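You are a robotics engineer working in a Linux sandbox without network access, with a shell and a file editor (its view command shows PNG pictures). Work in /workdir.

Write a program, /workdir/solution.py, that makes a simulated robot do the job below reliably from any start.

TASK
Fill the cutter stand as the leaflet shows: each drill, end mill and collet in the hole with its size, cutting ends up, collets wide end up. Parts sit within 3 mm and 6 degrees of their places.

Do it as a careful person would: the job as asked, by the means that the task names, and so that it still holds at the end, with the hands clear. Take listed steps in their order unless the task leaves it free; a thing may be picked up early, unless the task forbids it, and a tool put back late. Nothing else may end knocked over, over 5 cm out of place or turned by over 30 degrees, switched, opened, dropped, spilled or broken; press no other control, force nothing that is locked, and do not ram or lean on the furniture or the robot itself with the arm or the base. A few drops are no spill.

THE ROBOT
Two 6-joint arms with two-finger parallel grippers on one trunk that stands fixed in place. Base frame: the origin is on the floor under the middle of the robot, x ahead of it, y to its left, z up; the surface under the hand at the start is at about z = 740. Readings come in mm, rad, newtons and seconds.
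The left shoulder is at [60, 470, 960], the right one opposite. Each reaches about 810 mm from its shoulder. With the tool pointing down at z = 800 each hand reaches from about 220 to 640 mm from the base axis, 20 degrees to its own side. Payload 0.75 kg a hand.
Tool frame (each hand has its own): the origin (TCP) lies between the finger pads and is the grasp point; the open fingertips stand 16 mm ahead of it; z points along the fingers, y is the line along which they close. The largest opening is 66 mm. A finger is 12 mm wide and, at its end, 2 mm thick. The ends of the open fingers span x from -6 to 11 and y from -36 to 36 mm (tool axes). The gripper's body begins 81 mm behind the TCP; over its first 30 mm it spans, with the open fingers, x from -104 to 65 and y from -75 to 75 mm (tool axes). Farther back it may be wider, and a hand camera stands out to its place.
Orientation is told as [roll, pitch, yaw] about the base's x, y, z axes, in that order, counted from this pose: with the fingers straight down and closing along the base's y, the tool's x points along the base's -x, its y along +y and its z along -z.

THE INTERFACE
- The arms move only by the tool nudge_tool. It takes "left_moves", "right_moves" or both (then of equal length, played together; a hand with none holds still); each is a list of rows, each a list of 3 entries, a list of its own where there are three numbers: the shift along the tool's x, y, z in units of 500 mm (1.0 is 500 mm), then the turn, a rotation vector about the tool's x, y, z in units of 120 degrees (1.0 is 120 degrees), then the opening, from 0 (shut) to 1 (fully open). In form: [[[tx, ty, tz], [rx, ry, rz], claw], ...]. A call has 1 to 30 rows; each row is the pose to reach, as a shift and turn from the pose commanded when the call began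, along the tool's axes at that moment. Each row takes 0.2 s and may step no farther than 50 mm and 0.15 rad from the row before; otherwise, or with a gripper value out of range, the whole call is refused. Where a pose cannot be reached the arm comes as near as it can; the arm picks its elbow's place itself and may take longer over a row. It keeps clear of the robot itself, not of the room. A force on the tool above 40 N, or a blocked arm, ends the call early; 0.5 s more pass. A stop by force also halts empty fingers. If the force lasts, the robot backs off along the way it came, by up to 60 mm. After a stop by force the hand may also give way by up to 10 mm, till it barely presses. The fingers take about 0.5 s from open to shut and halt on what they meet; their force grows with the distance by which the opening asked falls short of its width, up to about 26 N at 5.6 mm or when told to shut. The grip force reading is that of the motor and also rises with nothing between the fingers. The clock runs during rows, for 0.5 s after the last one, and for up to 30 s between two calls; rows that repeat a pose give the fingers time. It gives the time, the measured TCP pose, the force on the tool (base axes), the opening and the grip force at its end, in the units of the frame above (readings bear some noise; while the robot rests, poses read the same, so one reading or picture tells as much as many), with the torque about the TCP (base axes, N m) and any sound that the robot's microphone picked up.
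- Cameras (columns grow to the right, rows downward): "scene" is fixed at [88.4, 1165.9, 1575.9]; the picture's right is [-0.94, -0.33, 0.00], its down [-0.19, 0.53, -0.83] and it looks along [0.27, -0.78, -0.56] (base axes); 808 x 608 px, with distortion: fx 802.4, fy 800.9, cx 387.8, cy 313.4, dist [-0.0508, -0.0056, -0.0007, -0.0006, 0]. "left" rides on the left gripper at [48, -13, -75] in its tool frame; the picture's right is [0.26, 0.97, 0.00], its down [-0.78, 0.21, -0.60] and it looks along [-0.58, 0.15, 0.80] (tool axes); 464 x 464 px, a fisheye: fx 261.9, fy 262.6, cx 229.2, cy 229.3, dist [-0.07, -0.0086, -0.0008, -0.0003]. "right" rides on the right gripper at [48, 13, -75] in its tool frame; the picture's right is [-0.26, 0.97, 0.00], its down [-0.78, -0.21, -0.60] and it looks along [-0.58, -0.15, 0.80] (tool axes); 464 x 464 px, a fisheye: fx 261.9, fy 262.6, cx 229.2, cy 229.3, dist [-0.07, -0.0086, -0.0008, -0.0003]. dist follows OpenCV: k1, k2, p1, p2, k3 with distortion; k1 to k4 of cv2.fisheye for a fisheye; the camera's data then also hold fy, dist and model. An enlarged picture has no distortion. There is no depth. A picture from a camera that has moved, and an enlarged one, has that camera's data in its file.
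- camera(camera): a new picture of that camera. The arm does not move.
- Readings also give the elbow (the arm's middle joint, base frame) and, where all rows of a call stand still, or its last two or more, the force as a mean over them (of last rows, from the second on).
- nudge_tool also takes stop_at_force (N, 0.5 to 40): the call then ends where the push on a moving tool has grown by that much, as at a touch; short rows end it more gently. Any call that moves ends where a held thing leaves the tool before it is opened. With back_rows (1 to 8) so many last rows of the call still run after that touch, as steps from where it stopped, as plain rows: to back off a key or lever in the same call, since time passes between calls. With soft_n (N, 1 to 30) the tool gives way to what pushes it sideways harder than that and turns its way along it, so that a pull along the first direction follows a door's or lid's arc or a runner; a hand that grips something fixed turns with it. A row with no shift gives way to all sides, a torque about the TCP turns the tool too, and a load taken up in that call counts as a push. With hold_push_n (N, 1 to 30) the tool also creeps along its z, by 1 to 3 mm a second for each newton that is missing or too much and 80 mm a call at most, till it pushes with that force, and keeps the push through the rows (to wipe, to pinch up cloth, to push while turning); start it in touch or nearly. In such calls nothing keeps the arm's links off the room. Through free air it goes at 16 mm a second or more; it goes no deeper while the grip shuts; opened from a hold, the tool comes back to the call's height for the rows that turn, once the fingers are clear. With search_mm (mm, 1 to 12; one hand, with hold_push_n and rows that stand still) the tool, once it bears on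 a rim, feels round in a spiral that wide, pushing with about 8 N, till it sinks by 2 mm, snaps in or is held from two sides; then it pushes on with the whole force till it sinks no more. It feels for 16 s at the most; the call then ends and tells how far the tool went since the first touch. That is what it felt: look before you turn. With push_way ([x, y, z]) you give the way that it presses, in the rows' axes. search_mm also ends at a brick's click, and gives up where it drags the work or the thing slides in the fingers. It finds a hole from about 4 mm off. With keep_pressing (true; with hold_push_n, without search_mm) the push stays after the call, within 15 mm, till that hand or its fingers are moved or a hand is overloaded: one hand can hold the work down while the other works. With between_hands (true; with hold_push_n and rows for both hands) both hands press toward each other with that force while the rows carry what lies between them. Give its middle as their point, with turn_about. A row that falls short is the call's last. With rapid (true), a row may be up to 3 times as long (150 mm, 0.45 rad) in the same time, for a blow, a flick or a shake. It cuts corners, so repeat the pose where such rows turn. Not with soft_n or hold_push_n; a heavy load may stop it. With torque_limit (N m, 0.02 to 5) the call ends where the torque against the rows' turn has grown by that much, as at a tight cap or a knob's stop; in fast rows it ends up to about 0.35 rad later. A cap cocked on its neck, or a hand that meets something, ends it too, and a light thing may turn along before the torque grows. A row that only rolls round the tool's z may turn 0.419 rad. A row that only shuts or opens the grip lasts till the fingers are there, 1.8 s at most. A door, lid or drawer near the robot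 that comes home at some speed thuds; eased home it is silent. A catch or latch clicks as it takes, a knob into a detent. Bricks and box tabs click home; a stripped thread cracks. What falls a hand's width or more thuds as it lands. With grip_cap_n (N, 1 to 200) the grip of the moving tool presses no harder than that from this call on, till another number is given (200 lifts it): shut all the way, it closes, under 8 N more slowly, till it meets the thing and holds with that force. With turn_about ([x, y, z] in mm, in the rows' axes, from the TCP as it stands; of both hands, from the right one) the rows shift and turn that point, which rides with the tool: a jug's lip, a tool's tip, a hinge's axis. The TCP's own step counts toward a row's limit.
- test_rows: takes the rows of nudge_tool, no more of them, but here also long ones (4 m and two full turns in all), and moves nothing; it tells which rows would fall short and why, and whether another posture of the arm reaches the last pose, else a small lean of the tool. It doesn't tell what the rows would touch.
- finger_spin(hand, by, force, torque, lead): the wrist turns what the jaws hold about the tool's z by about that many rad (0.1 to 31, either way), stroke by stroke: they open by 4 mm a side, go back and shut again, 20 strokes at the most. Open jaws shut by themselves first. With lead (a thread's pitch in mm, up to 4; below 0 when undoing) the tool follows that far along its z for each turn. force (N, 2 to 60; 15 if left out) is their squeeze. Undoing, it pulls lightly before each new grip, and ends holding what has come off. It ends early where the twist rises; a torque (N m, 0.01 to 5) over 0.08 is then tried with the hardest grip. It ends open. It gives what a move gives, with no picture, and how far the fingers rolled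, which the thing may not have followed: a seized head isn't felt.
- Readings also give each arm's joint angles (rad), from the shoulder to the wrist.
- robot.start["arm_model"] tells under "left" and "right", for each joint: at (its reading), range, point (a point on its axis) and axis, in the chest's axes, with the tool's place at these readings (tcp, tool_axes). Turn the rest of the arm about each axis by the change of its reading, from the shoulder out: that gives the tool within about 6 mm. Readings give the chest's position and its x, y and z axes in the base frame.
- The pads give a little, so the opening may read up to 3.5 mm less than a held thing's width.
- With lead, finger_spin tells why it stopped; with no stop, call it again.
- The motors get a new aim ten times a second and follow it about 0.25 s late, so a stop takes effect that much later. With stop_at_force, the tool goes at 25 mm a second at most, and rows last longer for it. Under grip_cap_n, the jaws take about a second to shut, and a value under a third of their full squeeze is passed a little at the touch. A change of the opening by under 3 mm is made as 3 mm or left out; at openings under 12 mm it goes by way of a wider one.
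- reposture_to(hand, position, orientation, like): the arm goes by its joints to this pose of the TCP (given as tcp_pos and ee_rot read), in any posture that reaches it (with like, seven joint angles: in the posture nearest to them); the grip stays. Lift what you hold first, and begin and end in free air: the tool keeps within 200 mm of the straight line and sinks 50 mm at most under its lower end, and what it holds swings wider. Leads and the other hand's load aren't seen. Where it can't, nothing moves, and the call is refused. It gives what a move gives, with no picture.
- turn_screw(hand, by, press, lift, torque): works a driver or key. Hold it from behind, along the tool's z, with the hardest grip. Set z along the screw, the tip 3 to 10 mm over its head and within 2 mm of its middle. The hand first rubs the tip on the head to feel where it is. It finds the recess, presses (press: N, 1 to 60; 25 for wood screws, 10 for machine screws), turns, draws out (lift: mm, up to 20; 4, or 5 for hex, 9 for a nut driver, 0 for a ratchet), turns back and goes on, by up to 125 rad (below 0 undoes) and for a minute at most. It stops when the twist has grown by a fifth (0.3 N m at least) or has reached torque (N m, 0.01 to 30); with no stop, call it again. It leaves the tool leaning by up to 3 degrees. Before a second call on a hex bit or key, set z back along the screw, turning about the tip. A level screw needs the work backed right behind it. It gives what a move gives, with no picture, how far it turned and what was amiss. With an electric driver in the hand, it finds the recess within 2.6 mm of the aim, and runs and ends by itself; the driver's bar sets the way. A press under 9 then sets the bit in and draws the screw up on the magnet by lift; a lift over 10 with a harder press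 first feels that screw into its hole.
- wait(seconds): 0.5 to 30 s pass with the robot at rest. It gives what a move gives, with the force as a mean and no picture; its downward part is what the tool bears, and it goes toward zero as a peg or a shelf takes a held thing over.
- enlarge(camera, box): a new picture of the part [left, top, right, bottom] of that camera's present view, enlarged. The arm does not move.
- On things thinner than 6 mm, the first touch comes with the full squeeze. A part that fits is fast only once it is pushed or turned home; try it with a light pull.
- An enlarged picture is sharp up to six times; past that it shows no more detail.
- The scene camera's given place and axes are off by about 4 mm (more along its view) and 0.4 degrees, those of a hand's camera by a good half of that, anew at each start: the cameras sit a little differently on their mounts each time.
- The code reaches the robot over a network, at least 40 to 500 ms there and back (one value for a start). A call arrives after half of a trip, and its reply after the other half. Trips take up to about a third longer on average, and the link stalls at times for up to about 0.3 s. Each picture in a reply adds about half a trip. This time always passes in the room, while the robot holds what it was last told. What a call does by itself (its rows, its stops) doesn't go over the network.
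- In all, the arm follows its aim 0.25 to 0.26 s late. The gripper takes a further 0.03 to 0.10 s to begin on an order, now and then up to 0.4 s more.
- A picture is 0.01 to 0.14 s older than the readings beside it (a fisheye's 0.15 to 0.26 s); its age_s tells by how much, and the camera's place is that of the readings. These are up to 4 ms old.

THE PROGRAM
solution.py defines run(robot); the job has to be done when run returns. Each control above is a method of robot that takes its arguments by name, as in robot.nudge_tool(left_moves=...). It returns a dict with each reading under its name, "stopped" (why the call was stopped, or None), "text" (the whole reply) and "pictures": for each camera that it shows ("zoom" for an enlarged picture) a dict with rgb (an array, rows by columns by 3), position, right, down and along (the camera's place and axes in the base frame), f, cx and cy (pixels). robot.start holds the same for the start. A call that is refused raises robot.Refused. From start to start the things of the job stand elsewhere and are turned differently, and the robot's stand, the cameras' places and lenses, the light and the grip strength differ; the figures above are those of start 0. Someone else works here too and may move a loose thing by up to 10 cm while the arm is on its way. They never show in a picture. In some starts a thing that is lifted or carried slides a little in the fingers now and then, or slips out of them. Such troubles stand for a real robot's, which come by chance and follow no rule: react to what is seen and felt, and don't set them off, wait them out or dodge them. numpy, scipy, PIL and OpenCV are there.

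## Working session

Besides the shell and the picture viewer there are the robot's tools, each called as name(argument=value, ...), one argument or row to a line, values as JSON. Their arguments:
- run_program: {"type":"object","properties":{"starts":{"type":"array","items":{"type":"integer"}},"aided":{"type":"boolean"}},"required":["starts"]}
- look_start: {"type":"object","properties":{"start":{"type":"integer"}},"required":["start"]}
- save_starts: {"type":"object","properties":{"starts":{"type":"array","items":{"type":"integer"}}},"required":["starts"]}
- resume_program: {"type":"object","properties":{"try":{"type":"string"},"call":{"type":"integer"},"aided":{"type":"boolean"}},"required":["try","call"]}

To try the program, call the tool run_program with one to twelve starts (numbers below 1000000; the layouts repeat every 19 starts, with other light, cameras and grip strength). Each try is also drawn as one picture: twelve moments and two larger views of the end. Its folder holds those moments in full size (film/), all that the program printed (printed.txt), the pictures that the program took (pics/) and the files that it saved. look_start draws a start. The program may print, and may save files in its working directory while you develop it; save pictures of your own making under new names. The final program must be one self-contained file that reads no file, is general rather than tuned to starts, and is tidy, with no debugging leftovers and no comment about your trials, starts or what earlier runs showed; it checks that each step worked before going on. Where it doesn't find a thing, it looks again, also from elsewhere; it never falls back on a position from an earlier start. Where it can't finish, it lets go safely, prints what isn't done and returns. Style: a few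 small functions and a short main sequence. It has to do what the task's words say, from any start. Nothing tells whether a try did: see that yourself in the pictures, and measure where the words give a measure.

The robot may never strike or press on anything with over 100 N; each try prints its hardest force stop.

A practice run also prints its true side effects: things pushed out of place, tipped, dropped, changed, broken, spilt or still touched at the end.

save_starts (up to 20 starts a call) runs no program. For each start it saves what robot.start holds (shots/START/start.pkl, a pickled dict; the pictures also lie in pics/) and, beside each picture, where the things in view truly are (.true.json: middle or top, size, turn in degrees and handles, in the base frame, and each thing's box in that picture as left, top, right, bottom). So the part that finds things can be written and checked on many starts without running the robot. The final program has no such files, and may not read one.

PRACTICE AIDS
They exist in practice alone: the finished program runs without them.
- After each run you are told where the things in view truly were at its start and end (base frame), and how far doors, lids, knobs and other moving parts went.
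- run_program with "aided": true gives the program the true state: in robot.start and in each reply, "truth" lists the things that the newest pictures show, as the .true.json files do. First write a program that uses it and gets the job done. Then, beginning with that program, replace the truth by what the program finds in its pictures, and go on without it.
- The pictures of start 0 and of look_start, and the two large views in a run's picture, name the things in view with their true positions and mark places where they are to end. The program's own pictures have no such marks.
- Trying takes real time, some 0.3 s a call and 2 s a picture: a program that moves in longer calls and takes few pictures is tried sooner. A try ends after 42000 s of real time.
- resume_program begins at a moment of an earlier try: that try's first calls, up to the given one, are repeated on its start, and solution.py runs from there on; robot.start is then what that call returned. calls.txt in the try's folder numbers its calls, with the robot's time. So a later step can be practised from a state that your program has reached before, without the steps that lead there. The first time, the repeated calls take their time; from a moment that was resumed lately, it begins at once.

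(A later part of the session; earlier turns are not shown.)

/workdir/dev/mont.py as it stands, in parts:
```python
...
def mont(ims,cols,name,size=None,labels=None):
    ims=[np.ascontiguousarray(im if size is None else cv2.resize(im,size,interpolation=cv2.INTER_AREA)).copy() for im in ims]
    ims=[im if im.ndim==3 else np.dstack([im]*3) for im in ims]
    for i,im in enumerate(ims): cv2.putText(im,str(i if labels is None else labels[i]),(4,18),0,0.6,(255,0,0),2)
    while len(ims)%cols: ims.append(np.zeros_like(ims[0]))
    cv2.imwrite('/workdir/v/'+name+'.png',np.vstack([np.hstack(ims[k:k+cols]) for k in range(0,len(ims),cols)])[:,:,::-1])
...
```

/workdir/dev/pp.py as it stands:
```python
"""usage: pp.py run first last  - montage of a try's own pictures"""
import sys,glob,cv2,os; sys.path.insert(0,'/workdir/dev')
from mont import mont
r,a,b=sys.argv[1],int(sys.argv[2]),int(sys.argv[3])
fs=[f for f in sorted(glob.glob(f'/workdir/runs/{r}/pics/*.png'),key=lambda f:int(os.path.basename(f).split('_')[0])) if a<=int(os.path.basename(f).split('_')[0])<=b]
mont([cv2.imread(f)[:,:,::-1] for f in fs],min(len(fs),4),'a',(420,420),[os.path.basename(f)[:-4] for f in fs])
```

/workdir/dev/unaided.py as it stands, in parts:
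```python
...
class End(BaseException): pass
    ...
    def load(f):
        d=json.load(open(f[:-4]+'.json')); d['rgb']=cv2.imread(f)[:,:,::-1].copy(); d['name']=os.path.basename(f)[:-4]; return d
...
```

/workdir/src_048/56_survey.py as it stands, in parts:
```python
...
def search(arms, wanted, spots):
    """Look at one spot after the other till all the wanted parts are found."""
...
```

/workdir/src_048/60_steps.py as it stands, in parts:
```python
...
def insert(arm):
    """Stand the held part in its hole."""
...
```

View /workdir/v/a.png

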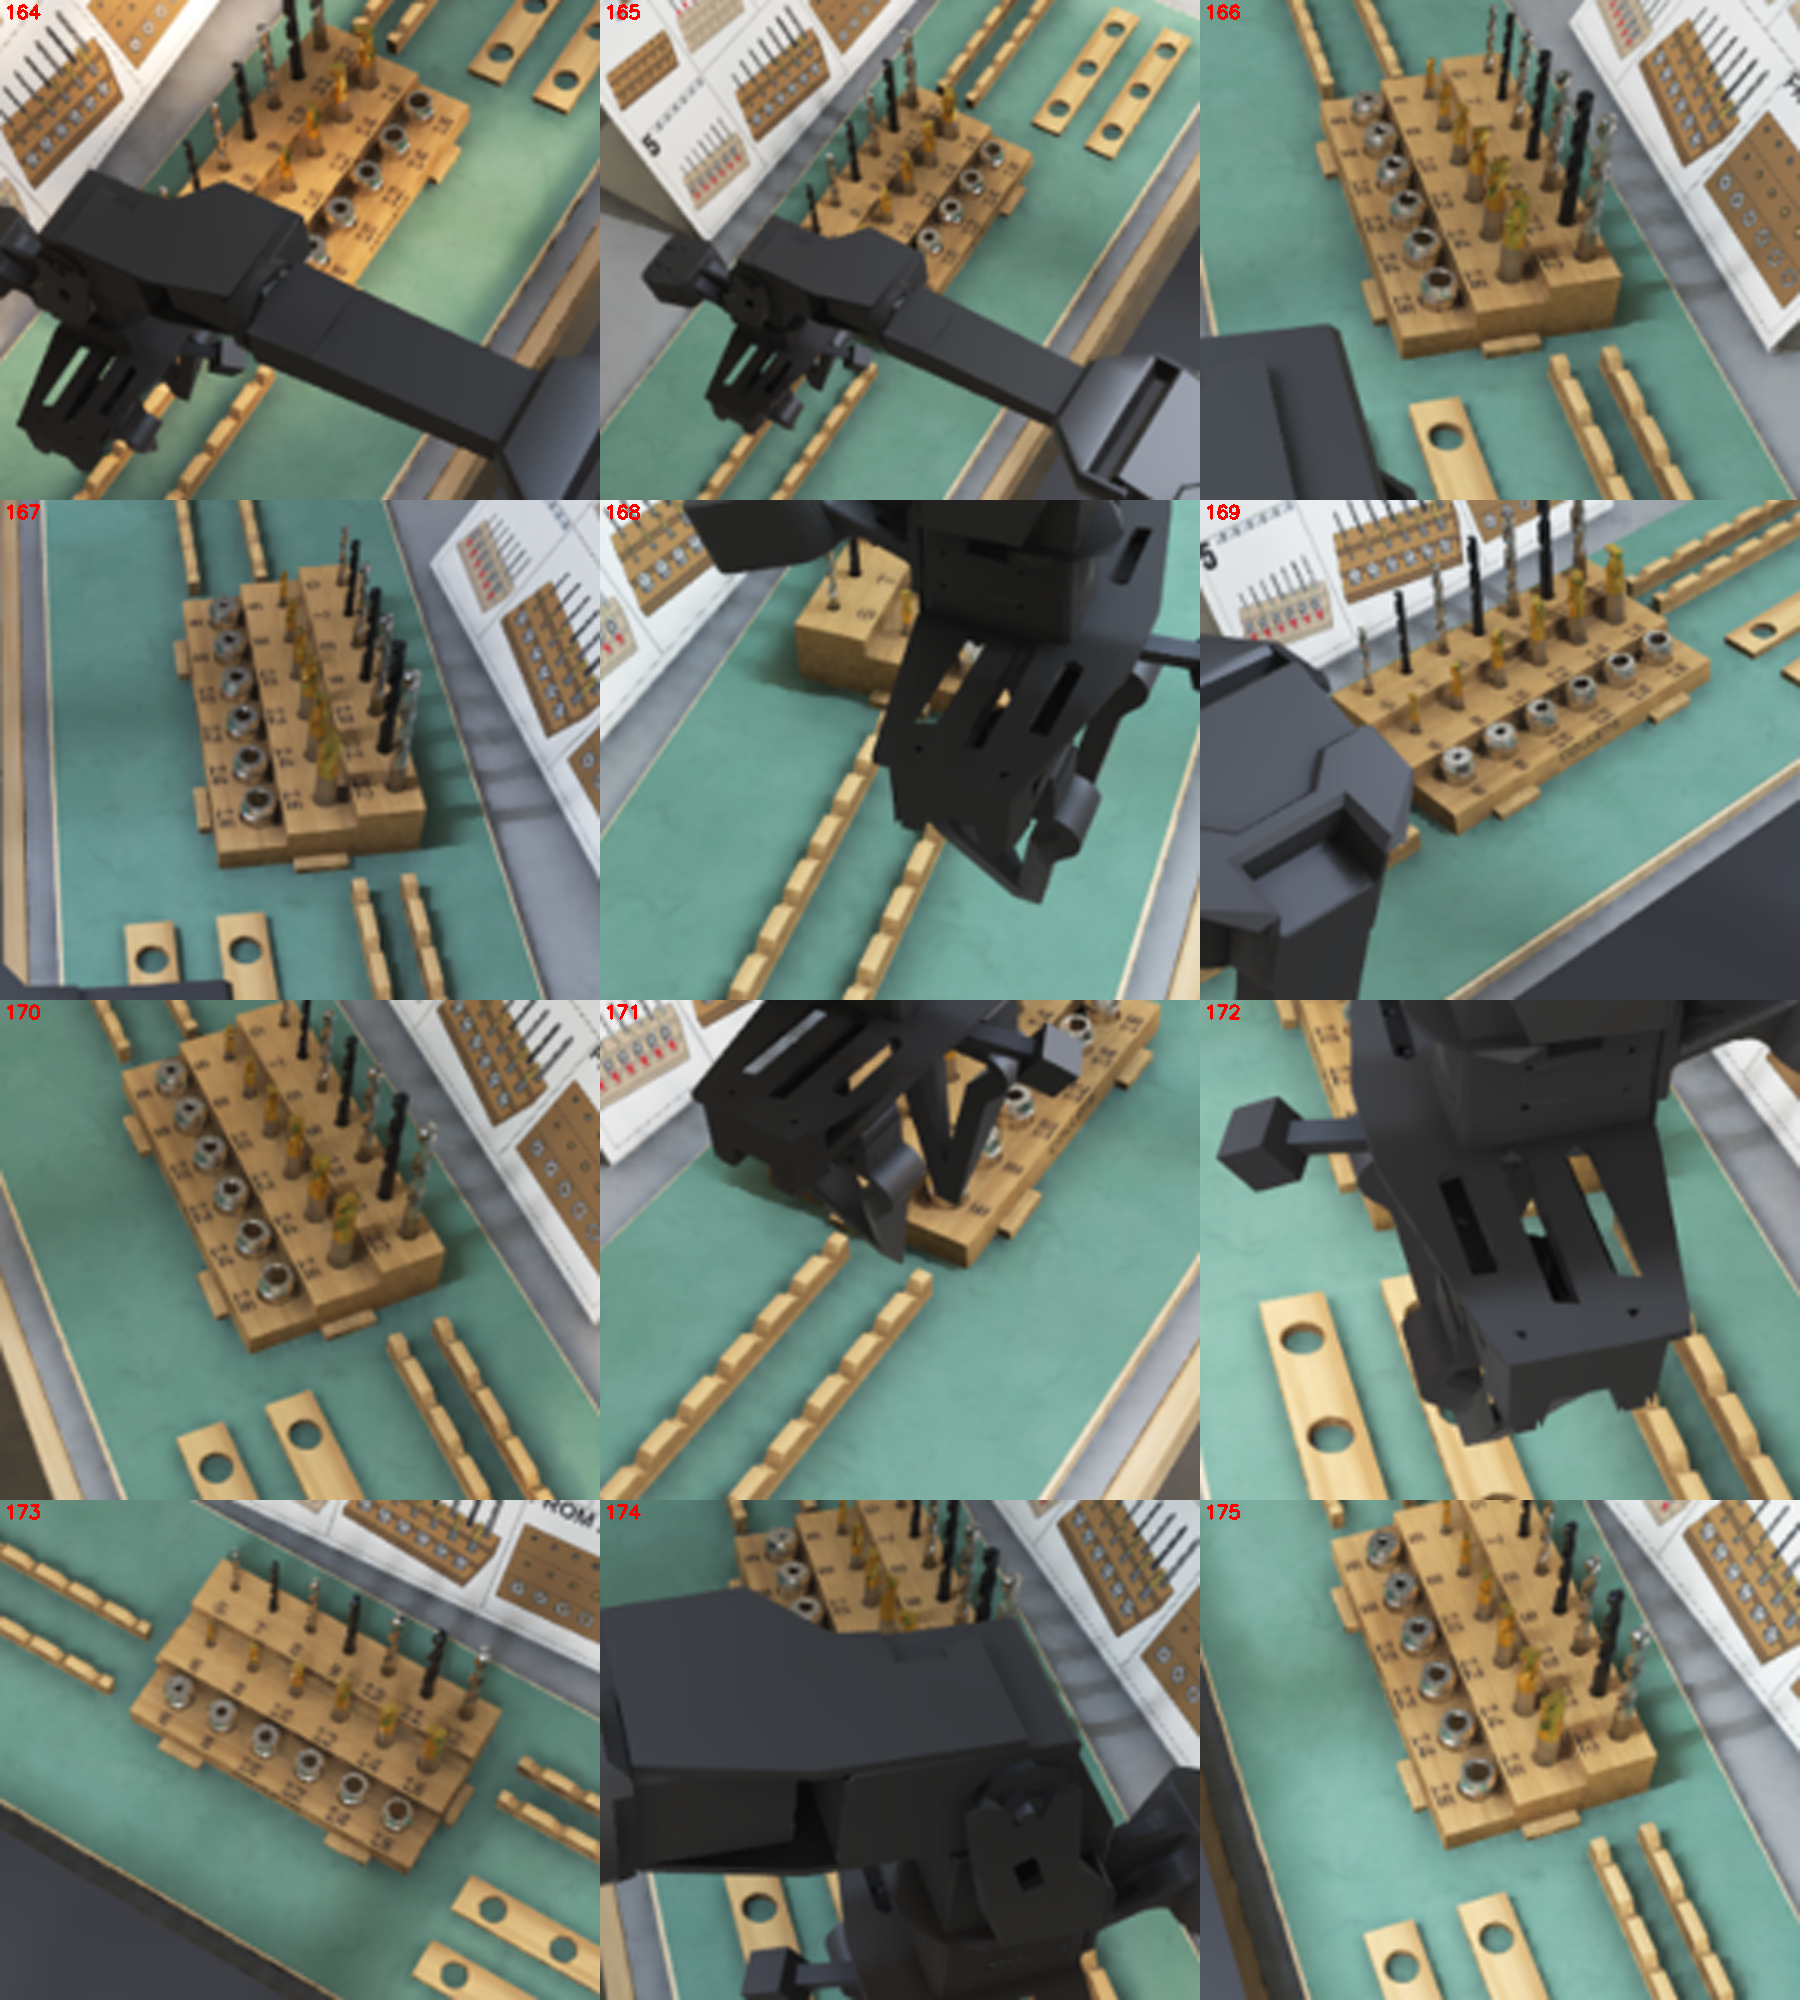

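View /workdir/v/b.png

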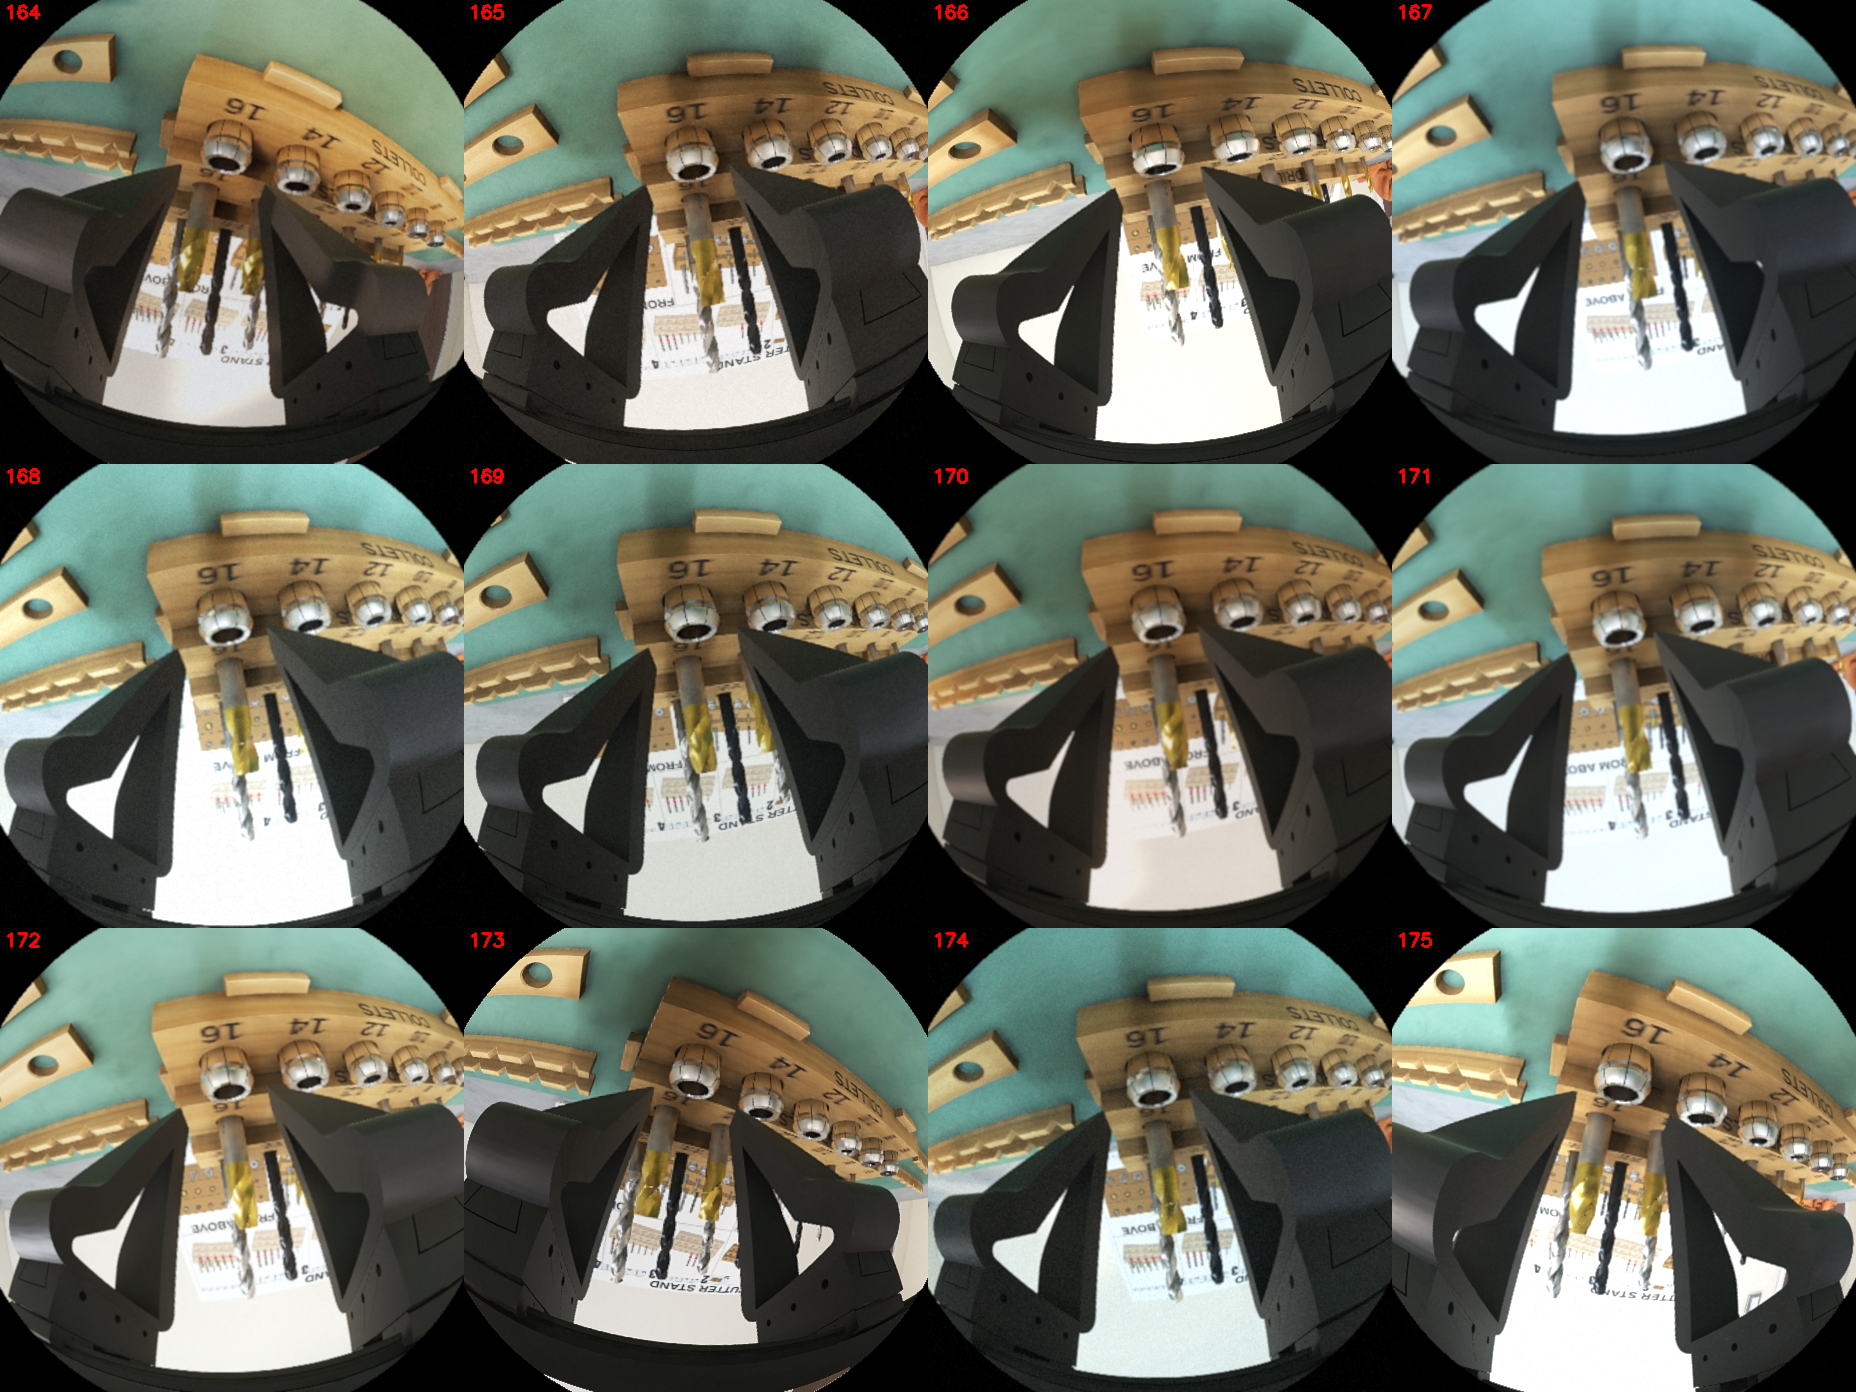

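```bash
cd /workdir && cat > dev/t92.py <<'E'
import sys,glob,cv2,os,json,numpy as np; sys.path.insert(0,'/workdir/dev')
from mont import mont
ims=[];L=[]
for s,(x,y),holes in ((164,(417,130),(105,63)),(165,(417,130),(105,63)),(171,(467,130),(105,63)),(168,(467,30),(-21,)),(172,(417,30),(-21,))):
    fs=[f for f in sorted(glob.glob(f'/workdir/runs/048_start{s}/pics/*.png'),key=lambda f:int(os.path.basename(f).split('_')[0])) if 'zoom' not in f][-30:]
    for h in holes:
        c=[]
        for f in fs:
            d=json.load(open(f[:-4]+'.json')); R=np.array([d['right'],d['down'],d['along']]); sg=1 if 'left' in f else -1
            A=np.array([[0.26*sg,0.97,0],[-0.78,0.21*sg,-0.6],[-0.58,0.15*sg,0.8]]); T=R.T@A
            tcp=np.array(d['position'])-T@[48,-13*sg,-75]; aim=tcp+T[:,2]*38
            c.append((np.linalg.norm(aim-[x,y+h,793]),f))
        f=min(c)[1]; ims.append(cv2.imread(f)[:,:,::-1]); L.append(f'{s} {os.path.basename(f)[:-4]}')
mont(ims,4,'a',None,L)
E
python3 dev/t92.py
```

```text
(no output)
```

View /workdir/v/a.png

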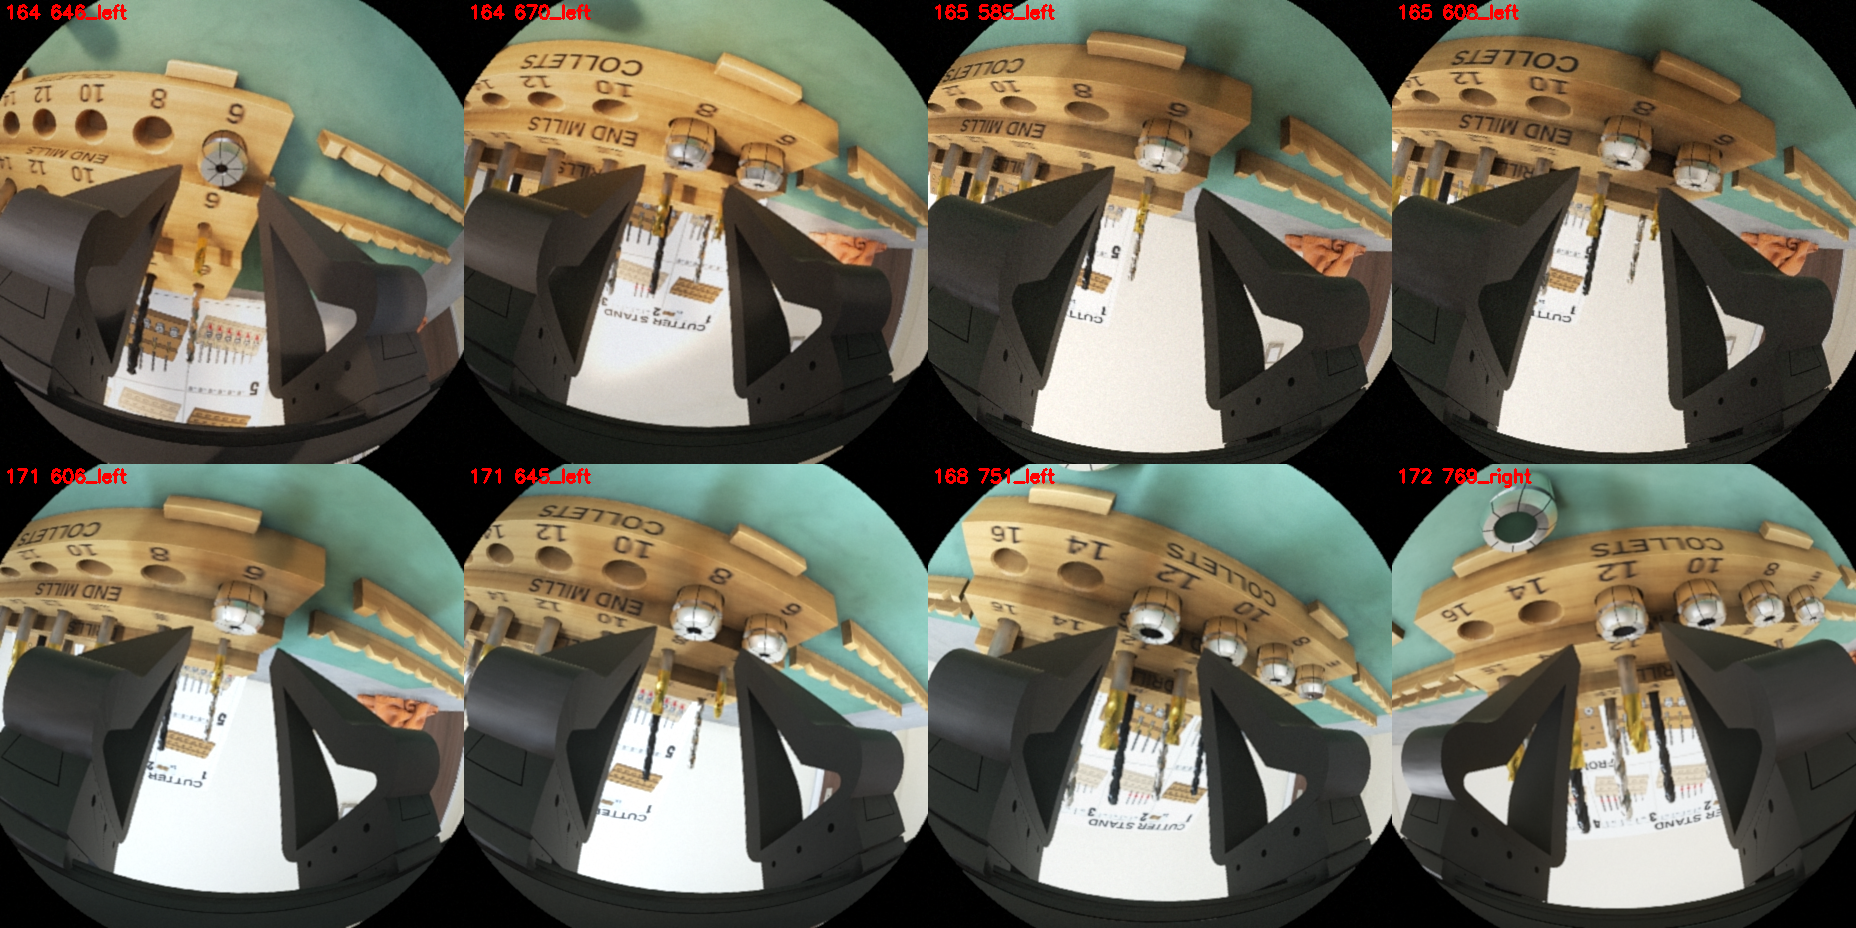

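```bash
cd /workdir && python3 - <<'E'
import re,glob,collections,numpy as np
D=collections.defaultdict(list); per=collections.defaultdict(list)
for f in sorted(glob.glob('runs/041_*/out.txt')+glob.glob('runs/032_*/out.txt')+glob.glob('runs/029_*/out.txt')):
    cur=None
    for l in open(f):
        m=re.search(r'take \w (\d+) mm (drill|end mill|collet)',l)
        if m: cur=(m[2],int(m[1]))
        m=re.search(r'  gap \w ([\d.]+)',l)
        if m and cur:
            if cur[0]!='collet': D[cur].append(cur[1]-float(m[1])); per[f.split('/')[1]].append(cur[1]-float(m[1]))
            cur=None
for k in sorted(D): v=np.array(D[k]); print(k,len(v),'min %.1f med %.1f max %.1f'%(v.min(),np.median(v),v.max()))
print([round(float(np.median(v)),1) for v in per.values()])
E
grep -c . runs/048_start171/calls.txt; python3 - <<'E'
import glob,json,os
for f in sorted(glob.glob('/workdir/runs/048_start171/pics/*right.json'),key=lambda f:int(os.path.basename(f).split('_')[0])):
    n=int(os.path.basename(f).split('_')[0])
    if n>480: print(n,json.load(open(f))['position'],end='; ')
E
```

```text
('drill', 6) 36 min 0.9 med 1.2 max 1.3
('drill', 7) 36 min 0.9 med 1.2 max 1.3
('drill', 8) 36 min 0.9 med 1.2 max 1.4
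('drill', 9) 37 min 0.8 med 1.2 max 1.3
('drill', 10) 39 min 0.8 med 1.1 max 1.5
('drill', 11) 38 min 0.7 med 1.0 max 1.3
('drill', 12) 41 min 0.7 med 0.9 max 1.2
('end mill', 6) 36 min 0.9 med 1.2 max 1.5
('end mill', 8) 36 min 0.9 med 1.3 max 1.6
('end mill', 10) 36 min 1.0 med 1.2 max 1.6
('end mill', 12) 37 min 0.7 med 1.0 max 1.4
('end mill', 14) 36 min 0.7 med 1.0 max 1.4
('end mill', 16) 37 min 0.6 med 0.9 max 1.2
[1.1, 1.1, 0.9, 1.1, 1.2, 1.2, 1.0, 1.0, 1.2, 1.1, 1.1, 1.1, 1.1, 1.2, 1.2, 1.0, 1.2, 1.1, 1.2, 1.2, 1.1, 1.1, 1.2, 1.0, 1.1, 1.1, 1.1, 1.2, 1.1, 1.2, 1.2, 1.1, 1.2, 1.2, 1.2, 1.1]
690
493 [487.1, -244.7, 881.1]; 500 [318.8, -67.4, 934.6]; 531 [478.4, -82.4, 867.0]; 544 [442.4, -103.1, 1031.6]; 551 [477.9, -84.1, 867.2]; 559 [312.5, -73.0, 866.1]; 613 [544.7, -165.9, 852.6]; 675 [306.5, -216.8, 849.5]; 713 [393.3, -84.6, 834.0]; 721 [373.6, 59.8, 832.5]; 729 [345.6, 52.0, 830.8]; 734 [293.7, -121.2, 851.9]; 742 [377.2, 19.5, 847.7]; 749 [353.3, 13.7, 851.2]; 
```

```bash
cd /workdir && python3 dev/pp.py 048_start171 529 562 && grep -n "" runs/048_start171/calls.txt | sed -n 470,476p >/dev/null; ls runs/048_start171/pics | grep png | awk -F_ '$1>=529 && $1<=562' | tr '\n' ' '
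```

```text
531_right.png 544_right.png 545_zoom.png 546_zoom.png 547_zoom.png 551_right.png 559_right.png 560_zoom.png 
```

View /workdir/v/a.png

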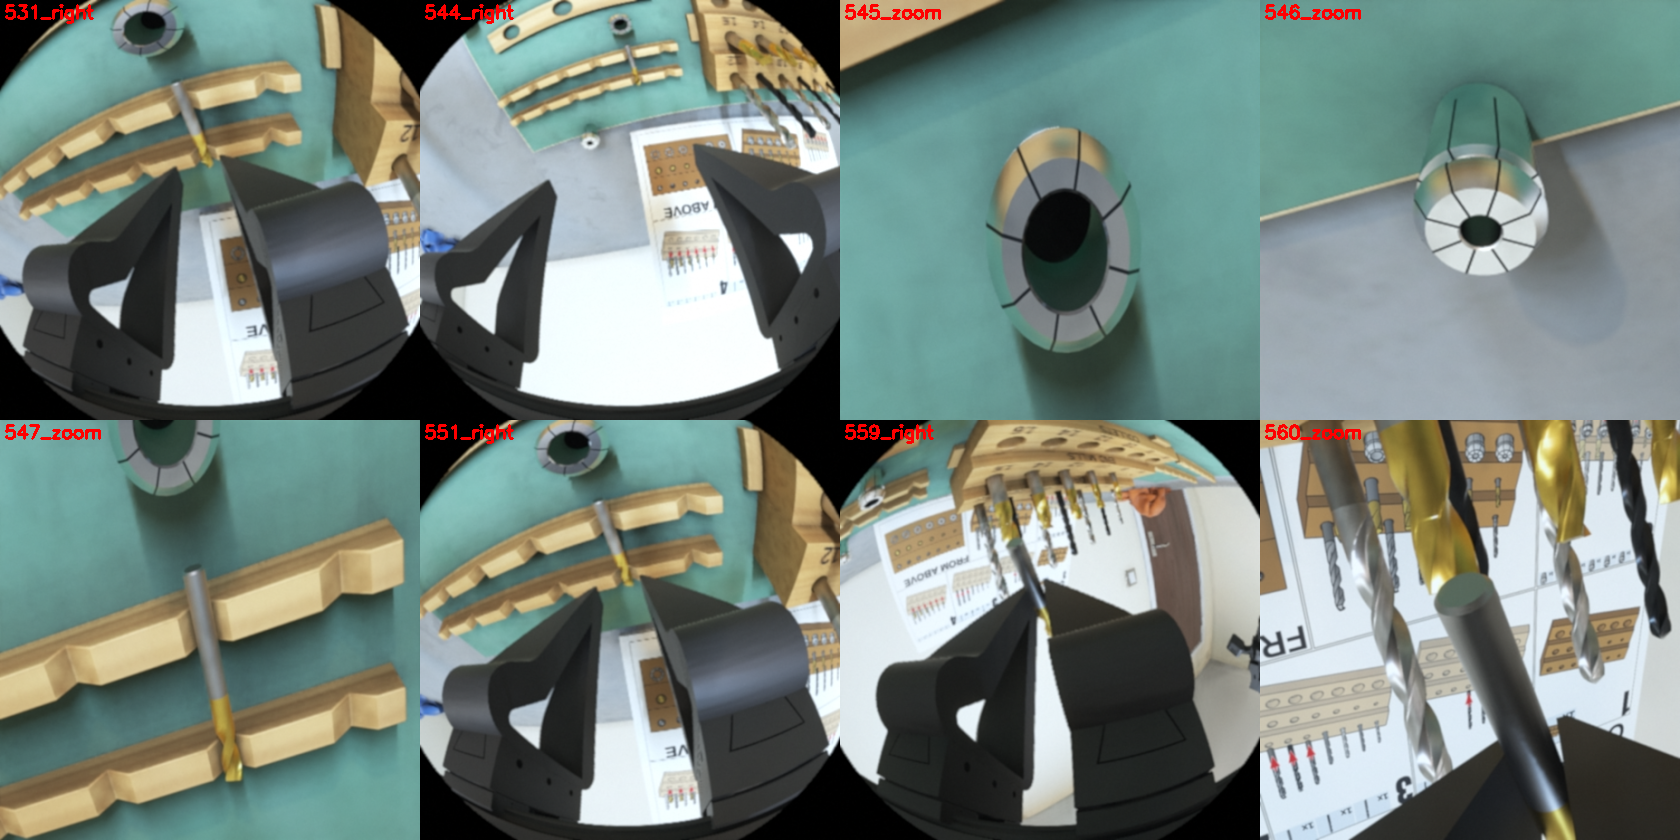

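```bash
cd /workdir && md5sum solution.py runs/048_start175/solution.py && grep -nE 'truth|open\(|pickle|/workdir|imread|imwrite|sys\.|TODO|debug|trial|earlier|practice' solution.py; grep -nE '^(import|from) ' solution.py; grep -c 'print(' solution.py; awk 'length>120' solution.py | wc -l; cat runs/048_start*/printed.txt | sed -E 's/[0-9.]+ mm (drill|end mill|collet)/PART/' | sort | uniq -c
```

```text
3458493fb85d704fbd076aaf916bb5d9  solution.py
3458493fb85d704fbd076aaf916bb5d9  runs/048_start175/solution.py
6:import contextlib
7:import copy
8:import functools
9:from dataclasses import dataclass
11:import cv2
12:import numpy as np
13:from scipy.optimize import least_squares
14:from scipy.spatial.transform import Rotation
5
0
     12 All parts stand in their holes.
      5 Trouble: the PART is not where it was
      1 Trouble: the fingers shut to 3.1 mm on the PART
      1 Trouble: the right arm cannot take that way
      1 Trouble: the right arm stopped: stopped in row 7 (right hand): the held thing left the tool; the commanded pose is now the measured one
      2 Trouble: there is no room to take the PART
```

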